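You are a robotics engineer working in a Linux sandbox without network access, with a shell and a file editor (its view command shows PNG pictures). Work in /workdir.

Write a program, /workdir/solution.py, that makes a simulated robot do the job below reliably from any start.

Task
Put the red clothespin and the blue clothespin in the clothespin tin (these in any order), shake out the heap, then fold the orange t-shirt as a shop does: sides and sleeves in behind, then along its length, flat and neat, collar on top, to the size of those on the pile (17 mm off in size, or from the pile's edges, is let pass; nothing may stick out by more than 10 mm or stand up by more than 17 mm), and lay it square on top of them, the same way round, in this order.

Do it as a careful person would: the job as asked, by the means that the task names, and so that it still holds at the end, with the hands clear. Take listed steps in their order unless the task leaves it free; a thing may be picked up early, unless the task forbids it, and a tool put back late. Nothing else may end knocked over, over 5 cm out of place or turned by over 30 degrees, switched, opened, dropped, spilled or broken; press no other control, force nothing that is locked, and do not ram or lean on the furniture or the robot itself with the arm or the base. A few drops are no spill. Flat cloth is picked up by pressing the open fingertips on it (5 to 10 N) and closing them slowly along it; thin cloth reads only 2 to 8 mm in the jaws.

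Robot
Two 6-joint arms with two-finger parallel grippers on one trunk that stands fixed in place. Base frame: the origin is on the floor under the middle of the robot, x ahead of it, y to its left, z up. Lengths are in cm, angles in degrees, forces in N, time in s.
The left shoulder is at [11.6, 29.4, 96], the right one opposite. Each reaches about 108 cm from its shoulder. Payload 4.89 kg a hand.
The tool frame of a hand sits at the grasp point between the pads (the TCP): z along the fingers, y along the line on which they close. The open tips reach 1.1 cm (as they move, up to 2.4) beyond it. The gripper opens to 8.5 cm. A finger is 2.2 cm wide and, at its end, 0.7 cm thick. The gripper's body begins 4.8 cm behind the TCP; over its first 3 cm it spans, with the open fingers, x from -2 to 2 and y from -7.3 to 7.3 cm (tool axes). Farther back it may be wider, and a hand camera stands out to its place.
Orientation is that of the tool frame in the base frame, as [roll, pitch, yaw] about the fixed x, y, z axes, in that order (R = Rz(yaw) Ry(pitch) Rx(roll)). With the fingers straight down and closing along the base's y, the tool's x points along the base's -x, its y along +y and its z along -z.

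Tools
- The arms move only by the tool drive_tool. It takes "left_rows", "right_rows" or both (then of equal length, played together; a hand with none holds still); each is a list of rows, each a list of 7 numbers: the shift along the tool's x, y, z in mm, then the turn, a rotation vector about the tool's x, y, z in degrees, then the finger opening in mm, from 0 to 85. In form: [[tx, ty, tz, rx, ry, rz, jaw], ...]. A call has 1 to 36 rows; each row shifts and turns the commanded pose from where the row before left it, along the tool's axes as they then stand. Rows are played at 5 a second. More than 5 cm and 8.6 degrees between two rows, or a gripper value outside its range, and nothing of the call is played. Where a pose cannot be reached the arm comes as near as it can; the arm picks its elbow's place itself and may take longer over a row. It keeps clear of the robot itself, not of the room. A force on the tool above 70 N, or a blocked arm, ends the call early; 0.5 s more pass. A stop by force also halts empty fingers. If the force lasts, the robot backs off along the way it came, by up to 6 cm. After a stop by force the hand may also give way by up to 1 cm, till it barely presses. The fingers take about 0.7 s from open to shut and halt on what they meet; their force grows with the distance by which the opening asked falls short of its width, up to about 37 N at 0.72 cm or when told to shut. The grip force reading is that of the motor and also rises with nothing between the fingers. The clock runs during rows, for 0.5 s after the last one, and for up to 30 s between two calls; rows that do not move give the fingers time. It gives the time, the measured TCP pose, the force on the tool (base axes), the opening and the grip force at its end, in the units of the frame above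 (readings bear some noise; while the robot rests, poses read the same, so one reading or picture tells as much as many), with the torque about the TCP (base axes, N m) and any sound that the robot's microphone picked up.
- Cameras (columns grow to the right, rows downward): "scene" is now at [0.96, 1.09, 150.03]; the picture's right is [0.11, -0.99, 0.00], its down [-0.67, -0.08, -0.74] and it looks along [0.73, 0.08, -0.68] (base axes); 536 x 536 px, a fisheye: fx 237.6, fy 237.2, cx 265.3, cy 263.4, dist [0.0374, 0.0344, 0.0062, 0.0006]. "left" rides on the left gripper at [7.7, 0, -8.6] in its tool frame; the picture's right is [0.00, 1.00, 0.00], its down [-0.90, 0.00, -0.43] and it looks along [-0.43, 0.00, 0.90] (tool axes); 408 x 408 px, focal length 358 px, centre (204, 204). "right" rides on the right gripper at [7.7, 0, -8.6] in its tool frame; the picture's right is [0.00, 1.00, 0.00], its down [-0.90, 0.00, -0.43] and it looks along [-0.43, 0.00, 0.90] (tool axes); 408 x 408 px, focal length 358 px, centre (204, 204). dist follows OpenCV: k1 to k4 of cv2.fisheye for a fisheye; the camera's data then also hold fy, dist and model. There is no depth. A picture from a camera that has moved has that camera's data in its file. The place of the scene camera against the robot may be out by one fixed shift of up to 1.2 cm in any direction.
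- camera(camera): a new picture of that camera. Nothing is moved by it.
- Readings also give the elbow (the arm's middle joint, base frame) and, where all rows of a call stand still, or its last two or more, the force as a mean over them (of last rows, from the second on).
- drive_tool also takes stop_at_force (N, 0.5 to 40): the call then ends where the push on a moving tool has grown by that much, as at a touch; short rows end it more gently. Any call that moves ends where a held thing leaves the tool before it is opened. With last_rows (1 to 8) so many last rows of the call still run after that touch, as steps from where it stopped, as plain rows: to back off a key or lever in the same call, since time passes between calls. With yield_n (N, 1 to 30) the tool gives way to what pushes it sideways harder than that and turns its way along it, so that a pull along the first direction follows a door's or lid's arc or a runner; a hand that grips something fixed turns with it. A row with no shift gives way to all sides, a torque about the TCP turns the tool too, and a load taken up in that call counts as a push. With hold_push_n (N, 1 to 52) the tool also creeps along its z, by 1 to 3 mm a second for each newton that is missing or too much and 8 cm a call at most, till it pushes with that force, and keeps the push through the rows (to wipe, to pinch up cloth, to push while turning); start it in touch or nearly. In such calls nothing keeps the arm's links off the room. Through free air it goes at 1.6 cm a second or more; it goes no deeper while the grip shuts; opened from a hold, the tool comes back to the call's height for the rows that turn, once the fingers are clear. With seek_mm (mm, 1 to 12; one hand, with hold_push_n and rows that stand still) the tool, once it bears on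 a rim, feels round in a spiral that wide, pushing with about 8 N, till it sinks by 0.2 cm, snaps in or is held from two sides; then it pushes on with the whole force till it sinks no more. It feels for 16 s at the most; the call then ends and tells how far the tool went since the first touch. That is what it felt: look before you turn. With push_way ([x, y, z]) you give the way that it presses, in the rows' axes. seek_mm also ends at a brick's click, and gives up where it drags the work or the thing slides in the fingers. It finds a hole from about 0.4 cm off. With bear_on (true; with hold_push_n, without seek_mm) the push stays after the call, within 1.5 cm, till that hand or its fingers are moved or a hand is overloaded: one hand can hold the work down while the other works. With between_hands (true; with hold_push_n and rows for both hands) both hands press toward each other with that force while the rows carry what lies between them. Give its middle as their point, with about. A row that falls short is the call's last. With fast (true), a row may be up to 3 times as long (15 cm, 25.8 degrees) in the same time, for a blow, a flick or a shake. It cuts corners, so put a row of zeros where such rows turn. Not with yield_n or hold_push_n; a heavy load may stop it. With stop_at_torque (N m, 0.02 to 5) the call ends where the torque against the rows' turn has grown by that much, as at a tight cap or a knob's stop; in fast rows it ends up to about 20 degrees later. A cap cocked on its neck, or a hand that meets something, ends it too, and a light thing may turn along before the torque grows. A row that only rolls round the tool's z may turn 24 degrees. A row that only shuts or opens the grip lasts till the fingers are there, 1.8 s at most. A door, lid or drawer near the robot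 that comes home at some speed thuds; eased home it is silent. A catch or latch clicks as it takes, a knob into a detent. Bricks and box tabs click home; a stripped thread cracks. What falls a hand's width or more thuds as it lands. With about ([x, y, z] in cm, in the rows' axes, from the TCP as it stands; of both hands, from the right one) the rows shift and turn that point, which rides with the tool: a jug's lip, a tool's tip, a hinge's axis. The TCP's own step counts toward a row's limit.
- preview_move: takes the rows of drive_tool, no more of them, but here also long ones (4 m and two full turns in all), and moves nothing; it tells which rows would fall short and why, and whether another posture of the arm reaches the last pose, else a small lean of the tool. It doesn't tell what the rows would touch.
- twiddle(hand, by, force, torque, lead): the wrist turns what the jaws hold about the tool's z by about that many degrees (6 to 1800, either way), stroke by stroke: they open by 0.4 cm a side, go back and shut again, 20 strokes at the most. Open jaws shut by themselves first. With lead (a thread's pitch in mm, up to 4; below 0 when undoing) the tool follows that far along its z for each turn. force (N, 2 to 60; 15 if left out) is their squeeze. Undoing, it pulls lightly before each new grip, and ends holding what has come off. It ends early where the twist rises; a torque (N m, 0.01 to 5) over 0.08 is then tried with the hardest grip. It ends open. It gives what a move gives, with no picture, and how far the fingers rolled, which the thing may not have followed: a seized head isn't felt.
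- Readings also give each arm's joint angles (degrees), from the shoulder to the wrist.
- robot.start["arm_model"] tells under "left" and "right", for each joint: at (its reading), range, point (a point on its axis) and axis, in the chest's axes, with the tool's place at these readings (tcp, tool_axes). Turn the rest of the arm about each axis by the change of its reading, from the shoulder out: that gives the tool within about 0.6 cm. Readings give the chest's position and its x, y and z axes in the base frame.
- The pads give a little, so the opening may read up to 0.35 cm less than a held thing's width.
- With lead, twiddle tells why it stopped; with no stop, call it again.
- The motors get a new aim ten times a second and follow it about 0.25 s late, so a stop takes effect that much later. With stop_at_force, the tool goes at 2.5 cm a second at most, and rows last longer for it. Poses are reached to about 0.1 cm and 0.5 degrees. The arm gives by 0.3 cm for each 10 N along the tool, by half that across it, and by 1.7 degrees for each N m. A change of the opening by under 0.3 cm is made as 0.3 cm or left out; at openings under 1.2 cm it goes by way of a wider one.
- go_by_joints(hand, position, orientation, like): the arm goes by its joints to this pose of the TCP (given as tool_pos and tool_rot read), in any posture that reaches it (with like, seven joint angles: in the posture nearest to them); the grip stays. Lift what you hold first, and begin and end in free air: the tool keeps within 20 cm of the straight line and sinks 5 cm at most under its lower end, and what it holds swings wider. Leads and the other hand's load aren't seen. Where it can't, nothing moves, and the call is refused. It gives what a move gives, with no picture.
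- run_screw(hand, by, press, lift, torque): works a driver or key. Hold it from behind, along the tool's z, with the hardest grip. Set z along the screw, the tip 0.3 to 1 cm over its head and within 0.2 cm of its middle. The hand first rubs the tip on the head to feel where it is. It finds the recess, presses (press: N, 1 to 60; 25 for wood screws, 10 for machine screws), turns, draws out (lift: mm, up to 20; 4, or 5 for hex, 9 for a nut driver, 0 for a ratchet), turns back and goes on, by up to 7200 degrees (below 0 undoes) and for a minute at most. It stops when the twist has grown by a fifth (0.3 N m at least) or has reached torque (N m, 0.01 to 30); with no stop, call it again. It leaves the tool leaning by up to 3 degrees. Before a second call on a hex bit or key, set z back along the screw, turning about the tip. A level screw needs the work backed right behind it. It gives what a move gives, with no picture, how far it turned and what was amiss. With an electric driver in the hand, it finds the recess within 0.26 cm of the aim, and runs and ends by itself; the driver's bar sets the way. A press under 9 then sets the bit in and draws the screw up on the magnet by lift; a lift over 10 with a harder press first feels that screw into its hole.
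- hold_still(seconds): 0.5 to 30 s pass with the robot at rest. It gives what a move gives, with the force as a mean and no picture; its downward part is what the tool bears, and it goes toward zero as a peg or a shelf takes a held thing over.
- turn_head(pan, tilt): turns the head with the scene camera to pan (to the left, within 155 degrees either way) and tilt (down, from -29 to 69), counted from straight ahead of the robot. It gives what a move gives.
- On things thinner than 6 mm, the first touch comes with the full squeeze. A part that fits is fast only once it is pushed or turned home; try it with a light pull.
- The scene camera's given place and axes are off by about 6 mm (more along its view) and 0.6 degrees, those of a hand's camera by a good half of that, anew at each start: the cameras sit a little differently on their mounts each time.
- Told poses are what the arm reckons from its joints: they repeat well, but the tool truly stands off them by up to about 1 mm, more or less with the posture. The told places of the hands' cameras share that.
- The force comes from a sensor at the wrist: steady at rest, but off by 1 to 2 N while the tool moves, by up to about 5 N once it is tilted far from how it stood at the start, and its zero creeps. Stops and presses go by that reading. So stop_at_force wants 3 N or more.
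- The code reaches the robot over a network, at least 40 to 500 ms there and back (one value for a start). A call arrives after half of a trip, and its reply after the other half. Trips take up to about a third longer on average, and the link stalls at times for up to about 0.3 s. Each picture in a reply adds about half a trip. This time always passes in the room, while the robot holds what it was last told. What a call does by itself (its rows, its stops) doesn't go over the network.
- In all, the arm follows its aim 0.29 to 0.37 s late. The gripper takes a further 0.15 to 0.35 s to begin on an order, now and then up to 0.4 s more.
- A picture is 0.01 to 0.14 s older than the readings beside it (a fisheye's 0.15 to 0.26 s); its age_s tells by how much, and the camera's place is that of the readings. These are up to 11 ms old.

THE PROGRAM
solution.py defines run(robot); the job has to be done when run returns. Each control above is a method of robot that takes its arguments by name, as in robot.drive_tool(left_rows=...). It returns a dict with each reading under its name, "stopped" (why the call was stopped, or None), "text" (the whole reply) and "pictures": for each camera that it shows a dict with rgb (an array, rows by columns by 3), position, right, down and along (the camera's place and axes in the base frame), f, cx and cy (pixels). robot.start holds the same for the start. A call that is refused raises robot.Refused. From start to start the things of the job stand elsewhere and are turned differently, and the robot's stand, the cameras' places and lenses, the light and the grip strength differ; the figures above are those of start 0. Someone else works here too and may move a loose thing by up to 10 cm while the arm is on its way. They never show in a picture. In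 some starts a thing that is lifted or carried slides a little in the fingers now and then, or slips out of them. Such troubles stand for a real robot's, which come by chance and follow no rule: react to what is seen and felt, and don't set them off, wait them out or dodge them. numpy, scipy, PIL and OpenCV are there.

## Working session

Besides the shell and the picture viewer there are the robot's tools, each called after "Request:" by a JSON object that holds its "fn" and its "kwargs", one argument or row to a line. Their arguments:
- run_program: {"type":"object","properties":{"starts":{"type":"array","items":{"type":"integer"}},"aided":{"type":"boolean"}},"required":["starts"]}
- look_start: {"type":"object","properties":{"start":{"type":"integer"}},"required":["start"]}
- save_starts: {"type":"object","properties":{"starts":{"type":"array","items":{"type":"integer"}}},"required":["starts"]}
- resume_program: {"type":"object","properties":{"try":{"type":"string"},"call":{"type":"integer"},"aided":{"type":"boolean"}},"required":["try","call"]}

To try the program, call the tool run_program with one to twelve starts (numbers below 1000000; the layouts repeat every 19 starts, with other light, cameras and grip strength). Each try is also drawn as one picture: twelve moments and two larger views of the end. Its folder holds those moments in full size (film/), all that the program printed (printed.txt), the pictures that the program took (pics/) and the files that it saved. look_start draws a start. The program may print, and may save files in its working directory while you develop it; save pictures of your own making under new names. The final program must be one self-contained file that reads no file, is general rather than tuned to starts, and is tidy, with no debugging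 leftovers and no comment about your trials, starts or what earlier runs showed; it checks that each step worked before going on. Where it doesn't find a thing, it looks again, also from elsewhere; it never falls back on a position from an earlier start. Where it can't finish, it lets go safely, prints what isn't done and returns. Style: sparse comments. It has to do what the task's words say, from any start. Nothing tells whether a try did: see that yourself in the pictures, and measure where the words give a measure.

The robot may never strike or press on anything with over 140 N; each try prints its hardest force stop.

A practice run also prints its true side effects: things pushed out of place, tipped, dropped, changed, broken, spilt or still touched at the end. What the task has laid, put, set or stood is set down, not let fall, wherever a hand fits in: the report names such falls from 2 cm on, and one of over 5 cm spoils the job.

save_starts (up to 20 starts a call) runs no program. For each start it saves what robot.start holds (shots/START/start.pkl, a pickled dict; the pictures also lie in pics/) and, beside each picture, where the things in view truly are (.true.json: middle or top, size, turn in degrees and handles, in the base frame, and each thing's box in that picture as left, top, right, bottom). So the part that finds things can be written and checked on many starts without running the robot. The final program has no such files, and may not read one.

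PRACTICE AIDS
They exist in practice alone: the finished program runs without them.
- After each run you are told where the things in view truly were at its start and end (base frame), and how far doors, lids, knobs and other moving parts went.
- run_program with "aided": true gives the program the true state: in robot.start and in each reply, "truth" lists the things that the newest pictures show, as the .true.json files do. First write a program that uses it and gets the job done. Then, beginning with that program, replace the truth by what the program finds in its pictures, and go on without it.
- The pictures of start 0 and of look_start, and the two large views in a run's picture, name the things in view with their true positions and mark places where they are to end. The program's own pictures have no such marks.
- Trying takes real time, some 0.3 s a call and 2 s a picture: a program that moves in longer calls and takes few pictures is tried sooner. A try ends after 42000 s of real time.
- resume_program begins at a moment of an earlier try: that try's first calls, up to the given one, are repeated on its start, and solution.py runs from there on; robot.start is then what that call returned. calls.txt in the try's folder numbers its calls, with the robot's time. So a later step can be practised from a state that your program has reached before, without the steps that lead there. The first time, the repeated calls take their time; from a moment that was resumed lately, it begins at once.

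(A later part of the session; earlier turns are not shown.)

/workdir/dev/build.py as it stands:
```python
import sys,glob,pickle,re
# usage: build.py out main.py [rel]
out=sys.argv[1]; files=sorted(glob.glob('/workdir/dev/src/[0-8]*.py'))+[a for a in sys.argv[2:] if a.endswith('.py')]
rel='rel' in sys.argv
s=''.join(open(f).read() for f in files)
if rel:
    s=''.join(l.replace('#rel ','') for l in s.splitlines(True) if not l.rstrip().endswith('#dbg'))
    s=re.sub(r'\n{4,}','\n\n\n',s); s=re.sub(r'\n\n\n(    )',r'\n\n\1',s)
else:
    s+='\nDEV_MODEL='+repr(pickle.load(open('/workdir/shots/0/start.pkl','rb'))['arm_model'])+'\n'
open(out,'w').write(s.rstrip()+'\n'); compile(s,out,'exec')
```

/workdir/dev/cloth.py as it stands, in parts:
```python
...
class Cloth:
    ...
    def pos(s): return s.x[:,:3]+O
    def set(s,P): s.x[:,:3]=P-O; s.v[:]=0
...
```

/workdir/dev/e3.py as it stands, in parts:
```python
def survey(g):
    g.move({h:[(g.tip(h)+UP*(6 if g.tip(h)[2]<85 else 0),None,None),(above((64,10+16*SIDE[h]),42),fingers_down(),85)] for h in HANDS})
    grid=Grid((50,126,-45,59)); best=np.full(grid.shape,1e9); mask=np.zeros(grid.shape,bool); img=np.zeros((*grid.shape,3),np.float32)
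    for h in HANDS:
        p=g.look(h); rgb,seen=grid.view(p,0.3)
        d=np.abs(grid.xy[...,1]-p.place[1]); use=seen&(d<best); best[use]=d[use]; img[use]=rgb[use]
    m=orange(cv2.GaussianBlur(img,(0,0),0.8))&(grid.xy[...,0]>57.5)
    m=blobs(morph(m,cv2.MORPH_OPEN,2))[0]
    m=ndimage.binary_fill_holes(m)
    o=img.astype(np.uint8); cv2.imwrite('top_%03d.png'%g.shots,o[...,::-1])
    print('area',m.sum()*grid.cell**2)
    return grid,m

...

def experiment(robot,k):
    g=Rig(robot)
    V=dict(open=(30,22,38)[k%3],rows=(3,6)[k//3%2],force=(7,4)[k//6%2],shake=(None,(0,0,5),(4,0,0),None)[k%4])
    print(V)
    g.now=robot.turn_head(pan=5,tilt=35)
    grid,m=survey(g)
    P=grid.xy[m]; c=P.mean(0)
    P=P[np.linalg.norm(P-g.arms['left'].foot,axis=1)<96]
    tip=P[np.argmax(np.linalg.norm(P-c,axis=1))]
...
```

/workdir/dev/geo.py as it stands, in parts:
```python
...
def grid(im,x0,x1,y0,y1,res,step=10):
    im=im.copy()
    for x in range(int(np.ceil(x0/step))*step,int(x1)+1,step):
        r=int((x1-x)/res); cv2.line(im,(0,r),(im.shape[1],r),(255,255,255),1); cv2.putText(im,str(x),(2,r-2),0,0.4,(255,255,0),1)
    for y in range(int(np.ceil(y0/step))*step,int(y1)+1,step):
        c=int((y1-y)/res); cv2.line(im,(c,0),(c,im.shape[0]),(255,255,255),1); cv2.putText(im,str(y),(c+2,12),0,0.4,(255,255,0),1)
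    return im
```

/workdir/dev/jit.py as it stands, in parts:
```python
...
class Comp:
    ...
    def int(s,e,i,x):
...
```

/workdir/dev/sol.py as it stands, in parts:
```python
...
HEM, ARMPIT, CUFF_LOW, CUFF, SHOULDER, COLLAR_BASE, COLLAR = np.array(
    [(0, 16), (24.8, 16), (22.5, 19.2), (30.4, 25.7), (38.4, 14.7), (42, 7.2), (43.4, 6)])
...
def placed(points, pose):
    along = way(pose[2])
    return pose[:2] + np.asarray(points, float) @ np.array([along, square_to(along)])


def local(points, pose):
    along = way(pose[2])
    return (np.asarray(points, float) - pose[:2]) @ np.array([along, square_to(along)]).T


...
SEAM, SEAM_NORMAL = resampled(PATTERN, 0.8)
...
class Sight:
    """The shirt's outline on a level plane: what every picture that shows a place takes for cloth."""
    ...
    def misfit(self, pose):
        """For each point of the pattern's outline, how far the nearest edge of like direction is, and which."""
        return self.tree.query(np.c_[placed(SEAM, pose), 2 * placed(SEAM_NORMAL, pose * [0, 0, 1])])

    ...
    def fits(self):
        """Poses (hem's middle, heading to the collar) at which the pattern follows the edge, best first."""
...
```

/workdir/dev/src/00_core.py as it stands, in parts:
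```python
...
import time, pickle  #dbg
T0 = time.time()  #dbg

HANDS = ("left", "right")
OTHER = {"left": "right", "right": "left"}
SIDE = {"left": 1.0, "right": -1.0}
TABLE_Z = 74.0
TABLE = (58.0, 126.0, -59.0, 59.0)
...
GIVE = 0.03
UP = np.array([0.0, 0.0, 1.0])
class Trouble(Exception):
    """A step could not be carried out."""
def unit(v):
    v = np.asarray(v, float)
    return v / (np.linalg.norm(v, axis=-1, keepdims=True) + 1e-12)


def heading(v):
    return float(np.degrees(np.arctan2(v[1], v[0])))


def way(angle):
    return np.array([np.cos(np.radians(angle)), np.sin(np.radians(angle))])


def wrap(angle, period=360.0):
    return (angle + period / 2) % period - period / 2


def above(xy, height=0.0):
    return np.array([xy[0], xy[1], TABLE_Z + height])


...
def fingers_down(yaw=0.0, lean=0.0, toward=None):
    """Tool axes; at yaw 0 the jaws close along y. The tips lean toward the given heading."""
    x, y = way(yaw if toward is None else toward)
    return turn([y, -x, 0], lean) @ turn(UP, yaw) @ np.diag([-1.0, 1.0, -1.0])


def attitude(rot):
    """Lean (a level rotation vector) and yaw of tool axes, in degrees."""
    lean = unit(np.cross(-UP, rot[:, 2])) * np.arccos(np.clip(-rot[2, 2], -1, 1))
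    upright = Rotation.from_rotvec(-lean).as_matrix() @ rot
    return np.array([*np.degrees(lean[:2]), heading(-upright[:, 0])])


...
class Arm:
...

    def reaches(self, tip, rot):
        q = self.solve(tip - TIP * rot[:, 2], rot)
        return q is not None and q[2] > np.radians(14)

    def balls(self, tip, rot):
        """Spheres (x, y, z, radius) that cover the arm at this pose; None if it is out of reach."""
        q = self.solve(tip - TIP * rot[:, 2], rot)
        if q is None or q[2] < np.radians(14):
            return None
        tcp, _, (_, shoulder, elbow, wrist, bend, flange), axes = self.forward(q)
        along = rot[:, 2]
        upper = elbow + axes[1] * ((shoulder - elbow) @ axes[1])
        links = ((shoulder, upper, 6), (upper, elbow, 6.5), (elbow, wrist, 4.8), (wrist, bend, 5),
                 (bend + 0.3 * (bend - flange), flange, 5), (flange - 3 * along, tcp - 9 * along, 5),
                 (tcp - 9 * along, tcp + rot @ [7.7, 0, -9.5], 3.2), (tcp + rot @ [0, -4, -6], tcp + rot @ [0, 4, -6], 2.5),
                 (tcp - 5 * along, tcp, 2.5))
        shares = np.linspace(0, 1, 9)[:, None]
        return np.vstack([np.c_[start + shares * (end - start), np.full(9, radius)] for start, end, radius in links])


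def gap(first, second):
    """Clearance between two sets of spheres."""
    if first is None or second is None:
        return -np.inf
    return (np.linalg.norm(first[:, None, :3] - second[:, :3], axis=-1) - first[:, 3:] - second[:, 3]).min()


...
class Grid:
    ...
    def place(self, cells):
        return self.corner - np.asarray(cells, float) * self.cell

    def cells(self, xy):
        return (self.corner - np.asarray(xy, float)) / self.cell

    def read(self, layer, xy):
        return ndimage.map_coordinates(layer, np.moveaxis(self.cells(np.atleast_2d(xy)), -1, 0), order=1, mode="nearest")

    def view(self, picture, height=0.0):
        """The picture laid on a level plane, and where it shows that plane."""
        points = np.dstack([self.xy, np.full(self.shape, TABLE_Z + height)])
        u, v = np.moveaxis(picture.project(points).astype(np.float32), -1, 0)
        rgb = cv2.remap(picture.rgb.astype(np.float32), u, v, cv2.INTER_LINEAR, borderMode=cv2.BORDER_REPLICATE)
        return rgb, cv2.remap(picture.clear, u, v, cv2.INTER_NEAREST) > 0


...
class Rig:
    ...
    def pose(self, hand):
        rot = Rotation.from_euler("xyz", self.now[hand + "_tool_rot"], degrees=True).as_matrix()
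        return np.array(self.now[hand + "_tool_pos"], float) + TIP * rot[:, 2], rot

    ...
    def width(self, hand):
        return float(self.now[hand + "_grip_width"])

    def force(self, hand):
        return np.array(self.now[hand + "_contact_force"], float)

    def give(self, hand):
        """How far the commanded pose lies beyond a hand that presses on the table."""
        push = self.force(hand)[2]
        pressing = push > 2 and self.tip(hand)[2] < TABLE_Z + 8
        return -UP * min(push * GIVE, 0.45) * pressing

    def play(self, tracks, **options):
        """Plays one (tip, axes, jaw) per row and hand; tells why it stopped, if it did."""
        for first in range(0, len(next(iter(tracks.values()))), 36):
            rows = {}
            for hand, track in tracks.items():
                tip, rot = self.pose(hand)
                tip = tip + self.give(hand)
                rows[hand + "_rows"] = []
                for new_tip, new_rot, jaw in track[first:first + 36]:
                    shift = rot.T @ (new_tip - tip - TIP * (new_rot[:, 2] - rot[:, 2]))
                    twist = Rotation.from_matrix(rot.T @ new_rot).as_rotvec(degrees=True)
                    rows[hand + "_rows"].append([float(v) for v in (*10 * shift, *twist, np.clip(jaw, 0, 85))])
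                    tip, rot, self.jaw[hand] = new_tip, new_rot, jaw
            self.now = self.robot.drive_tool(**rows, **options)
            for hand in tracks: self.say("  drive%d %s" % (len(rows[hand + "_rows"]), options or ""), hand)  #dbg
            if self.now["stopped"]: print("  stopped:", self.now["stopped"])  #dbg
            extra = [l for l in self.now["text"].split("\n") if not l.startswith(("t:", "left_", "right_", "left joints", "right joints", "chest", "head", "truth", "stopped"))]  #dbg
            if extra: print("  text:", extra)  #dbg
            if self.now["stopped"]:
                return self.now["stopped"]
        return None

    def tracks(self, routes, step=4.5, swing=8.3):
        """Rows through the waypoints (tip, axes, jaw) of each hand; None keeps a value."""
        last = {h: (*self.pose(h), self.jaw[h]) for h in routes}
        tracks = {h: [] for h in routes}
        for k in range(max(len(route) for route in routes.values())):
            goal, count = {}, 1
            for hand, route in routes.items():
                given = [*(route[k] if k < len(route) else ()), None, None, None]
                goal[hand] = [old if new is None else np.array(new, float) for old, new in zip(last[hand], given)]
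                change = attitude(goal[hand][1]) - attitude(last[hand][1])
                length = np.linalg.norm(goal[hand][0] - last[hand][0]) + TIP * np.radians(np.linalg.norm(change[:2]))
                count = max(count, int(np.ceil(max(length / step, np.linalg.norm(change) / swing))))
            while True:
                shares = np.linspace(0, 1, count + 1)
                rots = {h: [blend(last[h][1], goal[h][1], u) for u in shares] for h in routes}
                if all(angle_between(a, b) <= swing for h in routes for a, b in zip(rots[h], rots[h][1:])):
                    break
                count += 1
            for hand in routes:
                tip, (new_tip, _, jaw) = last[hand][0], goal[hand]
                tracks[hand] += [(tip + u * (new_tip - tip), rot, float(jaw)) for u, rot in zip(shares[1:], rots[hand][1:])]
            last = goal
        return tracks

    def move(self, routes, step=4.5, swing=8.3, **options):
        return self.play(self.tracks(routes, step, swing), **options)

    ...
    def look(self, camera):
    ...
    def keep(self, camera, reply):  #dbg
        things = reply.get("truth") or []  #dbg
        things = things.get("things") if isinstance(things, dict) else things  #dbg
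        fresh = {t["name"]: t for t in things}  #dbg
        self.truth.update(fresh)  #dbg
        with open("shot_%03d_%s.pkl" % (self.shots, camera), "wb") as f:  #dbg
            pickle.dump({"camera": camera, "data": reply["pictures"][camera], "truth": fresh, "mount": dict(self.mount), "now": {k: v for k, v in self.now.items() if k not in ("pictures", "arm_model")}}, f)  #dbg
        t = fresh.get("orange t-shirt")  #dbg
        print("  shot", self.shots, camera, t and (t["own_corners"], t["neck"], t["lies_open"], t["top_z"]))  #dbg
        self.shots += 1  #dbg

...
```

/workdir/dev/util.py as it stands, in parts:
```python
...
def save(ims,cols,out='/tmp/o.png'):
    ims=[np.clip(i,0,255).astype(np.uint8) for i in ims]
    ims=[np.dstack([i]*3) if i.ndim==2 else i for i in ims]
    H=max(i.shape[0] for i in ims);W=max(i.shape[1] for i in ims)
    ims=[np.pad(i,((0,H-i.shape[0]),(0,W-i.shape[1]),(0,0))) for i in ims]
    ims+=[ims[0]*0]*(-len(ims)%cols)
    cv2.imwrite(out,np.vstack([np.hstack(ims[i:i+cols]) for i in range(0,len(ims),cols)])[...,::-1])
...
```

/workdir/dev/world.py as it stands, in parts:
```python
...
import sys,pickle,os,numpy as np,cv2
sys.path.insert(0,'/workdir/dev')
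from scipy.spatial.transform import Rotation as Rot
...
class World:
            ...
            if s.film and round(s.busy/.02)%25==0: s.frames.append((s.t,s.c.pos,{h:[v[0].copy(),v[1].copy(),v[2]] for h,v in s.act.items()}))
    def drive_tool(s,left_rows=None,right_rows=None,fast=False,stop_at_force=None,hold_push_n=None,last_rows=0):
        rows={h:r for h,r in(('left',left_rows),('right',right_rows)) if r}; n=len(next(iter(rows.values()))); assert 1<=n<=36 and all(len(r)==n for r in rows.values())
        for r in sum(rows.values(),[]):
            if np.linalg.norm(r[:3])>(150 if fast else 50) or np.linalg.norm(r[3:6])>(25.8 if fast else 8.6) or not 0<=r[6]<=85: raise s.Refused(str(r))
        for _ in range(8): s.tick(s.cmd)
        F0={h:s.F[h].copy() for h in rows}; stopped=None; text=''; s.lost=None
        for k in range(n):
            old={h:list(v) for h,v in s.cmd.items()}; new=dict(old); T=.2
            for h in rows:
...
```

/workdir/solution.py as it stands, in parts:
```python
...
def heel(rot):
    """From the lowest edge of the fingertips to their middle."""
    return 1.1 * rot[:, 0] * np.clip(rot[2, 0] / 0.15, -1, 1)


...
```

View /tmp/o.png

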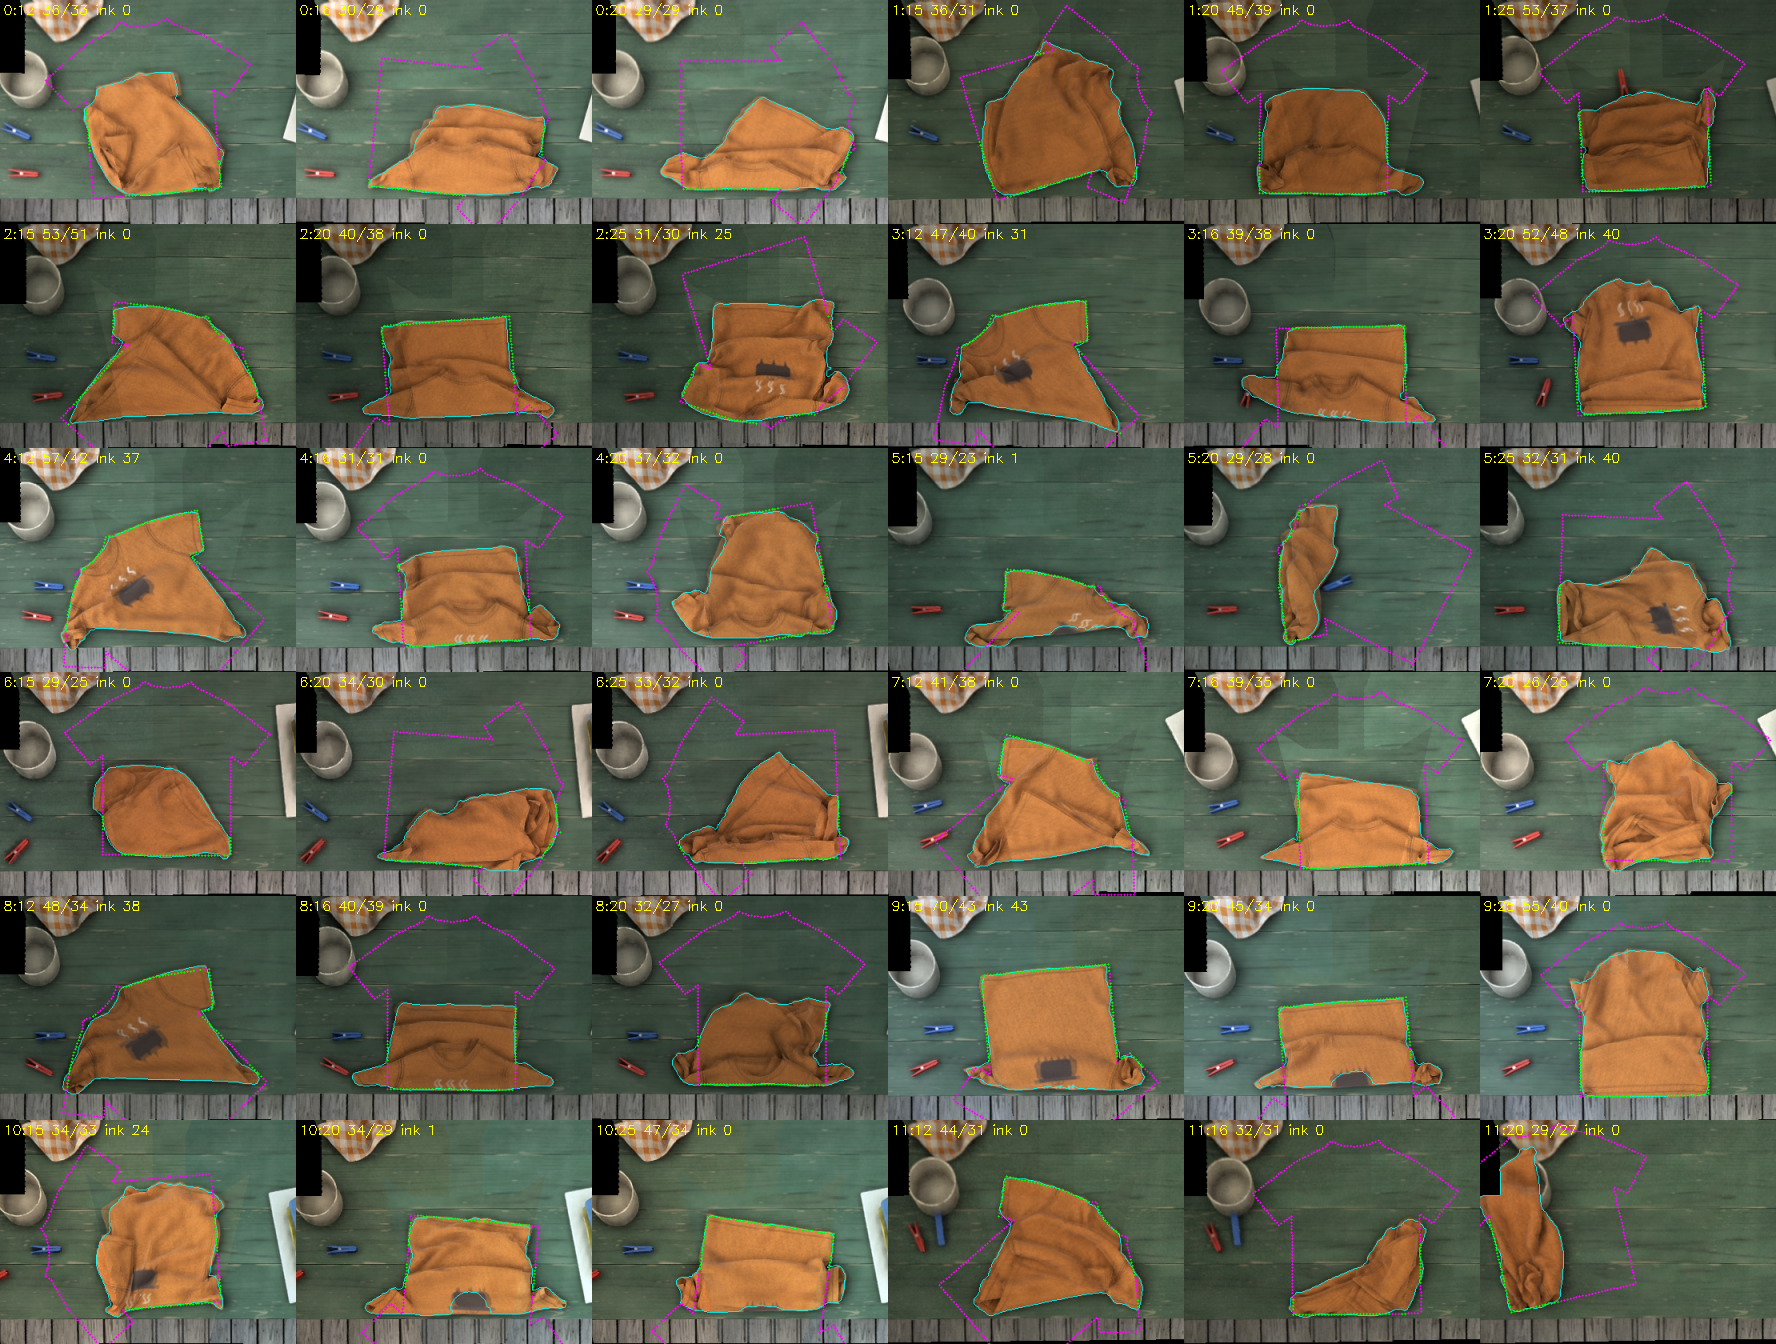

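View /tmp/p.png

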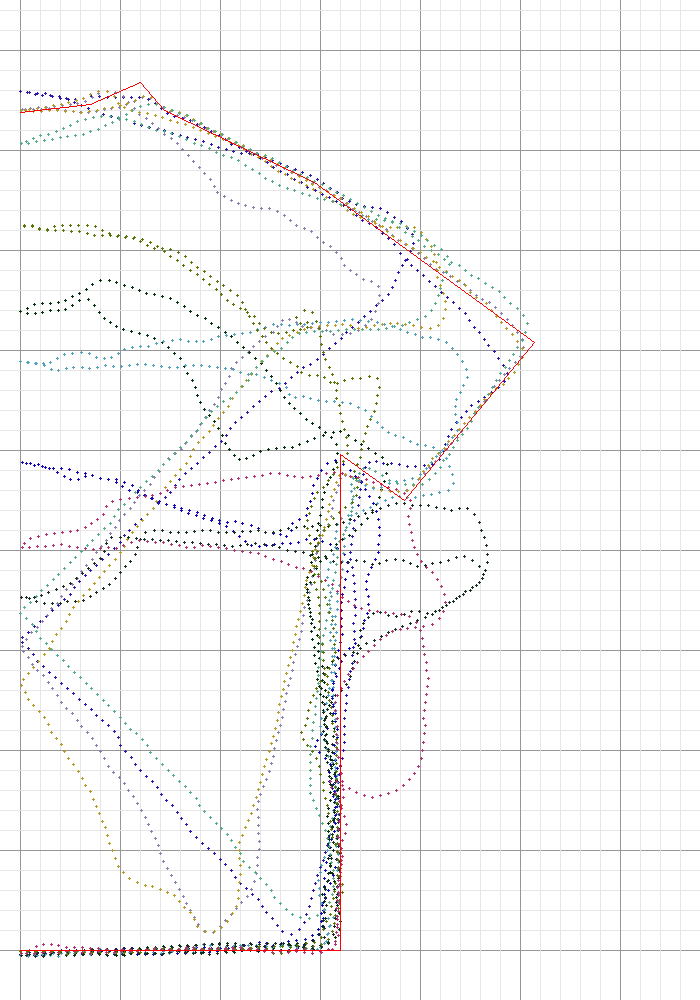

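```bash
cd /workdir; python3 - <<'E'
s=open('/workdir/dev/src/00_core.py').read()
a=s.index("    def reaches(self, tip, rot):"); b=s.index("    def balls(")
s=s[:a]+s[b:]
s=s.replace('''        shares = np.linspace(0, 1, 9)[:, None]
        return np.vstack([np.c_[start + shares * (end - start), np.full(9, radius)] for start, end, radius in links])
''','''        shares = np.linspace(0, 1, 9)[:, None]
        balls = np.vstack([np.c_[start + shares * (end - start), np.full(9, radius)] for start, end, radius in links])
        x, _, z, radius = balls[:-18].T
        return None if np.any((z - radius < TABLE_Z + 1) & (x + radius > TABLE[0])) else balls

    def reaches(self, tip, rot):
        return self.balls(tip, rot) is not None
''').replace("None if it is out of reach.","None if it is out of reach or meets the table.")
s=s.replace('''            if self.now["stopped"]:
                return self.now["stopped"]
        return None
''','''            if self.now["stopped"] or "out of reach" in self.now["text"]:
                return self.now["stopped"] or "out of reach"
        return None
''')
s=s.replace('''    def tracks(self, routes, step=4.5, swing=8.3):
        """Rows through the waypoints (tip, axes, jaw) of each hand; None keeps a value."""
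        last = {h: (*self.pose(h), self.jaw[h]) for h in routes}
''','''    def tracks(self, routes, step=4.5, swing=8.3, start=None):
        """Rows through the waypoints (tip, axes, jaw) of each hand; None keeps a value."""
        last = {h: (*(start[h] if start else self.pose(h)), self.jaw[h]) for h in routes}
''')
s=s.replace('''    def move(self, routes, step=4.5''','''    def clear(self, routes, start=None, margin=3.0):
        """Whether the arms can follow the routes and keep off each other. Arms not in start don't count."""
        poses = dict(start or {h: self.pose(h) for h in HANDS})
        balls = {h: self.arms[h].balls(*pose) for h, pose in poses.items()}
        if len(balls) == 2 and not start:
            margin = min(margin, max(gap(*balls.values()), 0.5) - 0.5)
        tracks = self.tracks(routes, 7, 18, poses)
        for row in reversed(list(zip(*tracks.values()))):
            balls.update({h: self.arms[h].balls(tip, rot) for h, (tip, rot, _) in zip(tracks, row)})
            if any(balls[h] is None for h in tracks):
                return False
            if len(balls) == 2 and all(b is not None for b in balls.values()) and gap(*balls.values()) < margin:
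                return False
        return True

    def rest(self, hand):
        return above((56, 44 * SIDE[hand]), 30), fingers_down(attitude(self.pose(hand)[1])[2])

    def travel(self, goals):
        """Brings empty hands to their goals through free air; a hand without one makes way if need be."""
        rise = {h: [(above(self.tip(h), 9),)] for h in HANDS if self.tip(h)[2] < TABLE_Z + 6.5}
        rest = {h: self.rest(h) for h in HANDS}
        plans = [{h: [goals[h]] for h in goals}, {h: [goals.get(h, rest[h])] for h in HANDS}]
        for first in HANDS:
            plans.append({h: [goals.get(h, rest[h])] if h == first else [(), goals.get(h, ())] for h in HANDS})
            plans.append({h: [rest[h]] * (1 if h == first else 2) + [goals.get(h, ())] for h in HANDS})
        for margin in (7.0, 2.5):
            for plan in plans:
                routes = {h: rise.get(h, [()] * bool(rise)) + plan.get(h, []) for h in HANDS if h in plan or h in rise}
                if self.clear(routes, margin=margin):
                    stopped = self.move(routes)
                    if stopped:
                        raise Trouble(stopped)
                    return
        raise Trouble("no clear way for the arms")

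    def move(self, routes, step=4.5''')
s=s.replace('''    if first is None or second is None:
        return -np.inf
''','''    if first is None or second is None:
        return -np.inf
''')
s=s.replace('''        with open("shot_%03d_%s.pkl"''','''        if "mesh" in fresh: self.shots += 1; return  #dbg
        with open("shot_%03d_%s.pkl"''')
s=s.replace("T0 = time.time()  #dbg\n","T0 = time.time()  #dbg\nV = {}  #dbg\n")
open('/workdir/dev/src/00_core.py','w').write(s)
E
cat > dev/src/30_hands.py <<'E'


MAX_YAW = 150.0
PINCH_FORCE = 5.5


def heel(rot):
    """From the lowest edge of the fingertips to their middle."""
    return 1.1 * rot[:, 0] * np.clip(rot[2, 0] / 0.15, -1, 1)


def yaw_of(rot):
    return attitude(rot)[2]


class Hands(Rig):
    """What the hands can do with cloth."""

    def leaning(self, hand, tip, yaw, least=0):
        """A waypoint at this yaw that leans outward just enough to reach the place."""
        arm = self.arms[hand]
        for lean in range(least, 76, 5):
            rot = fingers_down(np.clip(yaw, -MAX_YAW + 15, MAX_YAW - 15), lean, heading(tip[:2] - arm.foot))
            if arm.reaches(tip + [1.5, 0, 1], rot):
                break
        return tip, rot

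    def survey(self, middle=(78, 10), height=46, level=0.3):
        """The shirt as both hand cameras see it, from either side."""
        x = min(middle[0], 70 + 0.7 * (46 - height))
        y = np.clip(middle[1], -10, 22)
        self.travel({h: (*self.leaning(h, above((x, y + SIDE[h] * max(0.45 * height, 15)), height), -90 * SIDE[h]), 85) for h in HANDS})
        sight = Sight([self.look(h) for h in HANDS], level)
        show(self, sight)  #dbg
        return sight

    def pinch_poses(self, hand, xy, closing, yaw=0.0, tips=None):
        """Poses with both fingertips level on the place, each with its cost.

        The best closes along the given heading, is near the given yaw and leans its tips along `tips`.
        """
        arm, choices = self.arms[hand], []
        out = xy - arm.foot
        for off in range(-180, 180, 15):
            turned = wrap(closing - 90 + off)
            wanted = 0 if tips is None else tips @ way(turned)
            for lean in range(-48, 49, 8):
                if abs(turned) <= MAX_YAW and np.linalg.norm(out) < 94 + 0.45 * lean * (way(turned) @ unit(out)):
                    cost = 0.7 * abs(lean - wanted) + 0.6 * abs(wrap(off, 180)) + 0.3 * max(abs(turned - yaw) - 45, 0)
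                    choices.append((cost, turned, lean))
        for cost, turned, lean in sorted(choices):
            rot = fingers_down(turned, lean)
            tip = above(xy) + heel(rot)
            balls = arm.balls(tip, rot)
            if balls is not None and arm.reaches(tip + 7 * UP, rot):
                yield cost, (tip, rot), balls

    def plan_pinch(self, grips, then=None):
        """The best poses for the grips from which the routes that `then` gives are clear, or None."""
        choices = [list(itertools.islice(self.pinch_poses(h, *grip), 60 if len(grips) > 1 else 5)) for h, grip in grips.items()]
        tries = 0
        for chosen in sorted(itertools.product(*choices), key=lambda pair: sum(c[0] for c in pair)):
            poses = {h: c[1] for h, c in zip(grips, chosen)}
            if len(chosen) == 1 or gap(chosen[0][2], chosen[1][2]) > 4:
                if then is None or self.clear(then(poses), poses):
                    return poses
                tries += 1
                if tries > 150:
                    break
        return None

    def holds(self, hand):
        return self.jaw[hand] == 0 and self.width(hand) > 0.04

    def pressed(self, hand, force):
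        """Where to command a hand that touches the table so that it presses with this force."""
        return self.tip(hand) + self.give(hand) + UP * np.clip((self.force(hand)[2] - force) * GIVE, -0.35, 0.6)

    def stroke(self, places, openings):
        """Runs the jaws through the openings, one a row; the slight sway keeps the rows short."""
        rots = {h: self.pose(h)[1] for h in places}
        self.play({h: [(tip + 0.04 * (-1) ** i * rots[h][:, 0], rots[h], jaw) for i, jaw in enumerate(openings)] for h, tip in places.items()})

    def pinch(self, poses, opening=26, thickness=0.0):
        """Presses the open fingertips on the cloth and closes them along it."""
        if any(self.holds(h) for h in HANDS):
            self.move({h: [(tip + 7 * UP, rot, opening)] for h, (tip, rot) in poses.items()})
        else:
            self.travel({h: (tip + 7 * UP, rot, opening) for h, (tip, rot) in poses.items()})
        self.move({h: [(tip + (thickness + z) * UP,) for z in (1.5, 0.4, 0)] for h, (tip, _) in poses.items()})
        self.stroke({h: self.pressed(h, PINCH_FORCE) for h in poses}, opening * np.array([1, 0.75, 0.5, 0, 0, 0]))

    def let_go(self, hands, smooth=True):
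        """Opens the fingertips on the cloth, which undoes the pinch, and lifts them off it."""
        if smooth:
            self.move({h: [(above(self.tip(h), heel(self.pose(h)[1])[2] + 0.1),)] for h in hands}, step=0.6)
            self.stroke({h: self.pressed(h, 3) for h in hands}, (0, 14, 22, 30, 30))
        else:
            self.stroke({h: self.tip(h) for h in hands}, (22, 22))

    def carry(self, routes, **options):
        """Moves what the hands hold, and makes sure that they still do."""
        stopped = self.move(routes, **options)
        if not all(self.holds(h) for h in routes):
            raise Trouble("the cloth is not in the fingers")
        if stopped and "stop_at_force" not in options:
            raise Trouble(stopped)

    def pull_taut(self):
        """Draws the hands apart until the cloth is straight between them; gives their distance."""
        line = self.tip("left") - self.tip("right")
        room = (56 - np.linalg.norm(line)) / 2
        self.carry({h: [(self.tip(h) + SIDE[h] * room * unit(line),)] for h in HANDS}, step=0.5, stop_at_force=3)
        return np.linalg.norm(self.tip("left") - self.tip("right")) - 1.0

    def shake(self, places):
        swings = [np.array([-3.0, 0, -2.0]) * k for k in (0, 2, 2, 0, 0, 2, 2, 0, 0)]
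        self.play({h: [(tip + swing, self.pose(h)[1], 0) for swing in swings] for h, tip in places.items()}, fast=True)


def show(rig, sight, pose=None, marks=(), text=""):  #dbg
    im = np.clip(sight.rgb, 0, 255).astype(np.uint8); px = lambda xy: np.round(sight.grid.cells(np.asarray(xy)[..., :2])[..., ::-1]).astype(np.int32)  #dbg
    if pose is not None:  #dbg
        for p, d in zip(px(placed(SEAM, pose)), sight.misfit(pose)[0]): cv2.circle(im, tuple(map(int, p)), 1, (0, 255, 0) if d < 1 else (255, 0, 255), -1)  #dbg
    for xy, closing, *_ in marks: cv2.polylines(im, [px([xy + 1.4 * way(closing), xy - 1.4 * way(closing)])], 0, (0, 255, 255), 2)  #dbg
    cv2.putText(im, "%.0fs A%.0f %s" % (rig.now["t"], sight.area, text), (130, 75), 0, 0.55, (255, 255, 0), 1)  #dbg
    cv2.imwrite("top_%03d.png" % rig.shots, im[55:, 20:420, ::-1] if sight.middle[1] > -20 else im[55:, 190:, ::-1]); print("SIGHT", rig.shots, round(sight.area), sight.whole, text, flush=True)  #dbg
E
cat > dev/src/40_unfold.py <<'E'


FLAT = np.array([76.0, -10.5, 90.0])
TOP_EDGE = unit(SHOULDER - CUFF)


def on_side(point, side):
    return np.asarray(point) * [1, side]


def inset(sight, xy, depth):
    """The place nearest to xy that lies so deep inside the cloth's edge."""
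    inner = sight.grid.xy[np.abs(sight.depth - depth) < 0.15]
    inner = inner[inner[:, 0] > TABLE[0] + 1.8]
    return inner[np.argmin(np.linalg.norm(inner - xy, axis=1))]


def tip_grip(sight, tip):
    """A pinch across a tip of the cloth."""
    inward = unit(sight.points[np.linalg.norm(sight.points - tip, axis=1) < 5].mean(0) - tip)
    return inset(sight, tip + 1.8 * inward, 1.2), heading(inward) + 90


def side_grips(sight, pose, side):
    """Pinches on one side of the shirt: the left hand's at the sleeve's end, the right hand's at the hem."""
    edge = on_side(local(sight.edge, pose), side)
    grips = {}
    for hand, corner, along, outward in (("left", CUFF, TOP_EDGE, (0.1, 1)), ("right", HEM, np.array([1.0, 0]), (-0.8, 0.6))):
        found = edge[np.argmin(np.linalg.norm(edge - corner - 5 * np.array(outward), axis=1))]
        xy = inset(sight, placed(on_side(found + 2.0 * along, side), pose), V.get("inset", 1.0))
        grips[hand] = (xy, pose[2] + heading(on_side(along, side)) + 90)
    return grips


def lay_in_line(hands, hand, height):
    """Lets the shirt hang from one hand and lays it along the table's edge, lowest point first."""
    yaw = yaw_of(hands.pose(hand)[1])
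    start, end = ((72, -8), (68, 47)) if hand == "left" else ((70, 28), (66, -12))
    top = hands.leaning(hand, above(start, height), yaw)
    routes = {hand: [(hands.tip(hand) + 6 * UP,), top]}
    if not hands.clear(routes, margin=8):
        hands.move({OTHER[hand]: [(hands.tip(OTHER[hand]) + 4 * UP * (hands.tip(OTHER[hand])[2] < TABLE_Z + 9),), hands.rest(OTHER[hand])]})
    hands.carry(routes)
    hands.shake({hand: top[0]})
    hands.carry({hand: [hands.leaning(hand, above(end, 2), yaw)]})
    hands.let_go([hand], smooth=False)


def take_two(hands, grips):
    """Pinches with both hands; gives their yaws once the line between them runs across the robot."""
    line = grips["left"][0] - grips["right"][0]
    twist = wrap(90 - heading(line))
    wishes = {h: (*grips[h], -60 * SIDE[h] - twist) for h in HANDS}
    poses = hands.plan_pinch(wishes) if abs(twist) < 125 else None
    if poses:
        hands.pinch(poses)
    else:
        poses = {h: (hands.plan_pinch({h: wishes[h]}) or {}).get(h) for h in HANDS}
        if None in poses.values():
            raise Trouble("the t-shirt is out of reach")
        hands.travel({"left": hands.rest("left")})
        hands.pinch({"right": poses["right"]})
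        radius = max(0.9 * np.linalg.norm(line), 27)
        arc = [grips["left"][0] - radius * way(heading(line) + share * twist) for share in (0.25, 0.5, 0.75, 1)]
        yaw = yaw_of(poses["right"][1])
        hands.carry({"right": [(hands.tip("right") + 6 * UP,)] + [hands.leaning("right", above((np.clip(x, 55, 95), y), 9), yaw) for x, y in arc]})
        hands.pinch({"left": poses["left"]}, opening=36)
    return {h: yaw_of(poses[h][1]) + twist for h in HANDS}


def hang_from_two(hands, yaws, x, height):
    """Lifts the shirt by both hands, pulls it straight and shakes it; gives the distance of the hands."""
    line = hands.tip("left") - hands.tip("right")
    span, middle = np.linalg.norm(line), (hands.tip("left") + hands.tip("right"))[:2] / 2
    start = {h: yaw_of(hands.pose(h)[1]) for h in HANDS}

    def at(hand, share, apart):
        xy = middle + share * ((x, 8) - middle) + SIDE[hand] * apart / 2 * way(heading(line) + share * wrap(90 - heading(line)))
        return above(xy, 4 + share * (height - 4))

    routes = {h: [(hands.tip(h) + 4 * UP,)] for h in HANDS}
    for h in HANDS:
        routes[h] += [hands.leaning(h, at(h, u, span), start[h] + u * (yaws[h] - start[h])) for u in (0.33, 0.67)]
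        routes[h].append((at(h, 1, span), hands.leaning(h, at(h, 1, span) + [2, 0, 0], yaws[h])[1]))
    hands.carry(routes)
    span = hands.pull_taut()
    print("SPAN", span)  #dbg
    hands.shake({h: at(h, 1, span) for h in HANDS})
    hands.look("scene")  #dbg
    return span


def spread(hands, grips):
    """Shakes the shirt out between both hands and lays it toward the robot."""
    yaws = take_two(hands, grips)
    span = hang_from_two(hands, yaws, 96, 36)
    hands.carry({h: [hands.leaning(h, above((62, 10 + SIDE[h] * span / 2), 1.5), yaws[h])] for h in HANDS})
    hands.let_go(HANDS, smooth=False)


def lay_sideways(hands, grips, side):
    """Shakes the shirt out by one side and lays it face down, collar to the left."""
    yaws = take_two(hands, grips)
    span = hang_from_two(hands, yaws, *((92, 47) if side > 0 else (49, 26)))
    across = {"left": 23.0, "right": 15.0}
    along = {"right": 2.0, "left": 2.0 + np.sqrt(max(span ** 2 - 8.0 ** 2, 400))}
    routes = {}
    for h in HANDS:
        x, y = placed((along[h], side * across[h]), FLAT)
        lead = across[h] - across["right"]
        if side > 0:
            path = [(FLAT[0] + 26, 40 + lead), (FLAT[0] + 17, 33 + lead), (x + lead, 1 + lead), (x, 1)]
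        else:
            path = [(52, 4 + lead), (60 + lead, 4), (x - 3, 3), (x, 1)]
        routes[h] = [hands.leaning(h, above((ahead, y), height), yaws[h] + 15 * side) for ahead, height in path]
    hands.carry(routes, step=V.get("lay", 3.5))
    hands.let_go(HANDS, smooth=side < 0 and V.get("smooth", True))
E
cat > dev/sim.py <<'E'
# sim.py exp.py state seeds...   runs experiment(robot,k) in the stand-in on two cores
import sys,os,time,glob,shutil,traceback
os.environ['OMP_NUM_THREADS']=os.environ['OPENBLAS_NUM_THREADS']='1'
sys.path.insert(0,'/workdir/dev'); os.system('python3 /workdir/dev/build.py /workdir/dev/sol.py')
from world import *
from multiprocessing import Pool
src=open('/workdir/dev/sol.py').read()+open(sys.argv[1]).read(); open('/tmp/simsrc.py','w').write(src); OUTD=os.environ.get('OUT','/tmp/m')
def one(k):
    G={}; exec(compile(src,'/tmp/simsrc.py','exec'),G); d=OUTD+'/start%d'%k; shutil.rmtree(d,ignore_errors=True); os.makedirs(d); os.chdir(d); sys.stdout=open('log.txt','w',buffering=1); t=time.time()
    w=World(k,**eval('dict(%s)'%sys.argv[2])); w.film=bool(os.environ.get('FILM'))
    try: r=G['experiment'](w,k)
    except Exception as e: traceback.print_exc(file=sys.stdout); r='EXC '+repr(e)+' @'+'>'.join(f.name for f in traceback.extract_tb(e.__traceback__)[2:])
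    np.save('end.npy',w.c.pos); cv2.imwrite('end.png',w.view(eye=w.c.pos.mean(0)+[-22,-10,42],at=w.c.pos.mean(0),size=400,f=1.0)[...,::-1])
    if w.film:
        F=w.frames[::max(1,-(-len(w.frames)//48))]; ims=[cv2.putText(w.view(P,a,size=240),'%.1f'%t,(3,12),0,.4,(255,255,0)) for t,P,a in F]; ims+=[ims[0]*0]*(-len(ims)%8)
        cv2.imwrite('film.png',np.vstack([np.hstack(ims[i:i+8]) for i in range(0,len(ims),8)])[...,::-1])
    print(k,'t%.0f busy%.0f real%.0f grips%d'%(w.t,w.busy,time.time()-t,w.grips),r,str(w.notes)[:300],file=sys.stderr)
with Pool(2) as p: p.map(one,[int(a) for a in sys.argv[3:]],1)
E
cat > /tmp/x1.py <<'E'
def experiment(robot,k):
    h=Hands(robot); c=robot.c
    # diagonal state
    P=placed(c.uv[:,::-1],np.array([84,-10,90.])); c.set(np.c_[P,np.full(c.n,74.2)])
    s=1 if k%2 else -1
    if k//2%2: P=placed(c.uv[:,::-1],np.array([84,30,-90.])); c.set(np.c_[P,np.full(c.n,74.2)])
    at=lambda p:c.pos[np.linalg.norm(c.uv-p,axis=1).argmin(),:2]
    if at((23*s,29))[0]>90: c.set(c.pos-[9,0,0])
    a,b=sorted([at((23*s,29)),at((-14.5*s,1.5))],key=lambda p:-p[1])
    spread(h,{'left':(a,heading(a-b)+90),'right':(b,heading(a-b)+90)})
    sight=h.survey(); sc,pose=sight.fits()[0]
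    side=max((1,-1),key=lambda s:np.exp(-sight.misfit(pose)[0][SEAM[:,1]*s>16.5]**2).sum())
    grips=side_grips(sight,pose,side); up=len(sight.ink)>30; show(h,sight,pose,grips.values(),'up%d side%d'%(up,side))
    lay_sideways(h,grips,-side if up else side)
    sight=h.survey(); sc,pose=sight.fits()[0]; show(h,sight,pose,(),'%.0f'%sc)
E
FILM=1 python3 dev/sim.py /tmp/x1.py "state='flat',pins_done=True" 0 1 2 3 4 5 6 7; cat > dev/sheet2.py <<'E'
import sys,glob,cv2,numpy as np
# sheet2.py cols scale files...
cols,scale=int(sys.argv[1]),float(sys.argv[2]); ims=[]
for f in sys.argv[3:]:
    im=cv2.imread(f)
    if im is None: continue
    im=cv2.resize(im,None,fx=scale,fy=scale,interpolation=cv2.INTER_AREA); cv2.putText(im,f.split('start')[-1].replace('top_','')[:-4],(3,13),0,0.45,(0,255,255),1); ims.append(im)
H=max(i.shape[0] for i in ims);W=max(i.shape[1] for i in ims); ims=[np.pad(i,((0,H-i.shape[0]),(0,W-i.shape[1]),(0,0))) for i in ims]; ims+=[ims[0]*0]*(-len(ims)%cols)
cv2.imwrite('/tmp/o.png',np.vstack([np.hstack(ims[i:i+cols]) for i in range(0,len(ims),cols)]))
E
python3 dev/sheet2.py 4 0.9 /tmp/m/start{0..7}/top*
```

```text
1 t48 busy29 real16 grips4 None []
0 t48 busy29 real17 grips4 None []
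2 t50 busy29 real17 grips4 None []
3 t50 busy30 real18 grips4 None []
4 t48 busy29 real17 grips4 None []
5 t48 busy29 real17 grips4 None []
6 t55 busy29 real16 grips4 None []
7 t51 busy30 real17 grips4 None []
```

View /tmp/o.png

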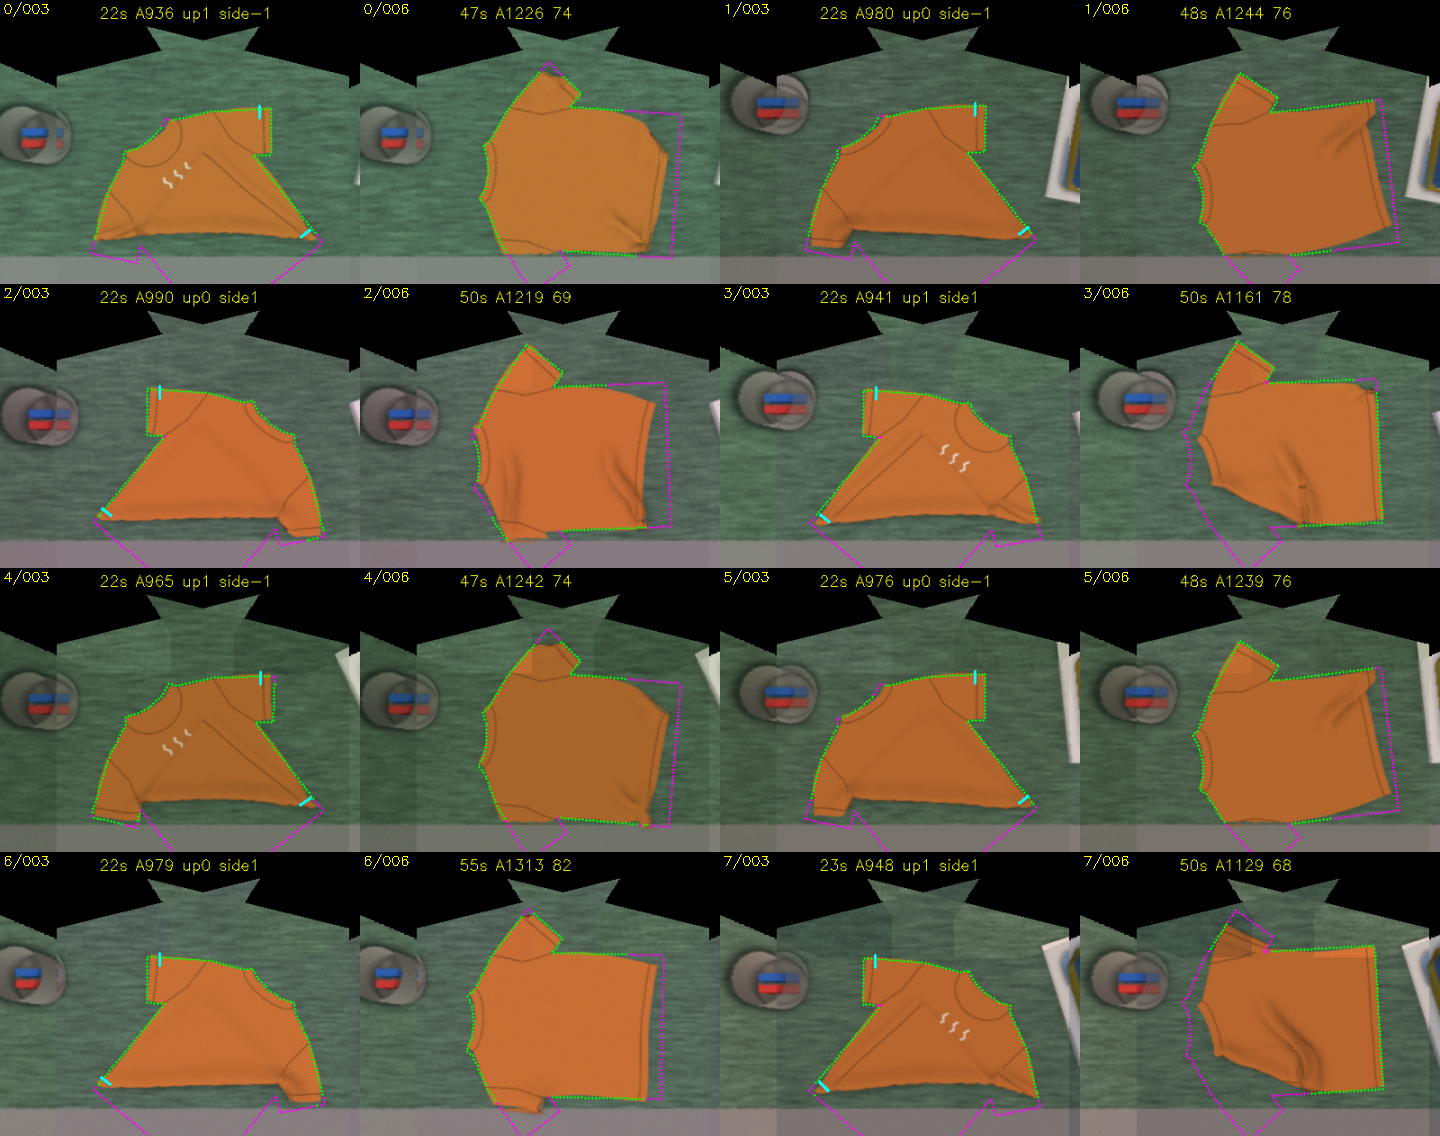

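```bash
cd /workdir; grep -h SPAN /tmp/m/start*/log.txt | tr '\n' ' '; python3 -c "
import cv2,numpy as np
cv2.imwrite('/tmp/o.png',np.vstack([cv2.imread('/tmp/m/start%d/film.png'%k)[480:] for k in (3,0)]))"
```

```text
SPAN 47.77885999419227 SPAN 28.798551008254982 SPAN 47.51730009836695 SPAN 29.190001656177497 SPAN 47.76884252288909 SPAN 30.10718819709111 SPAN 47.53584036099364 SPAN 31.16000155472633 SPAN 47.77884629628975 SPAN 29.08274011074482 SPAN 47.51657775562118 SPAN 29.180026507609302 SPAN 47.76884252288909 SPAN 30.685329620739637 SPAN 47.537285972112706 SPAN 31.1400015556938 
```

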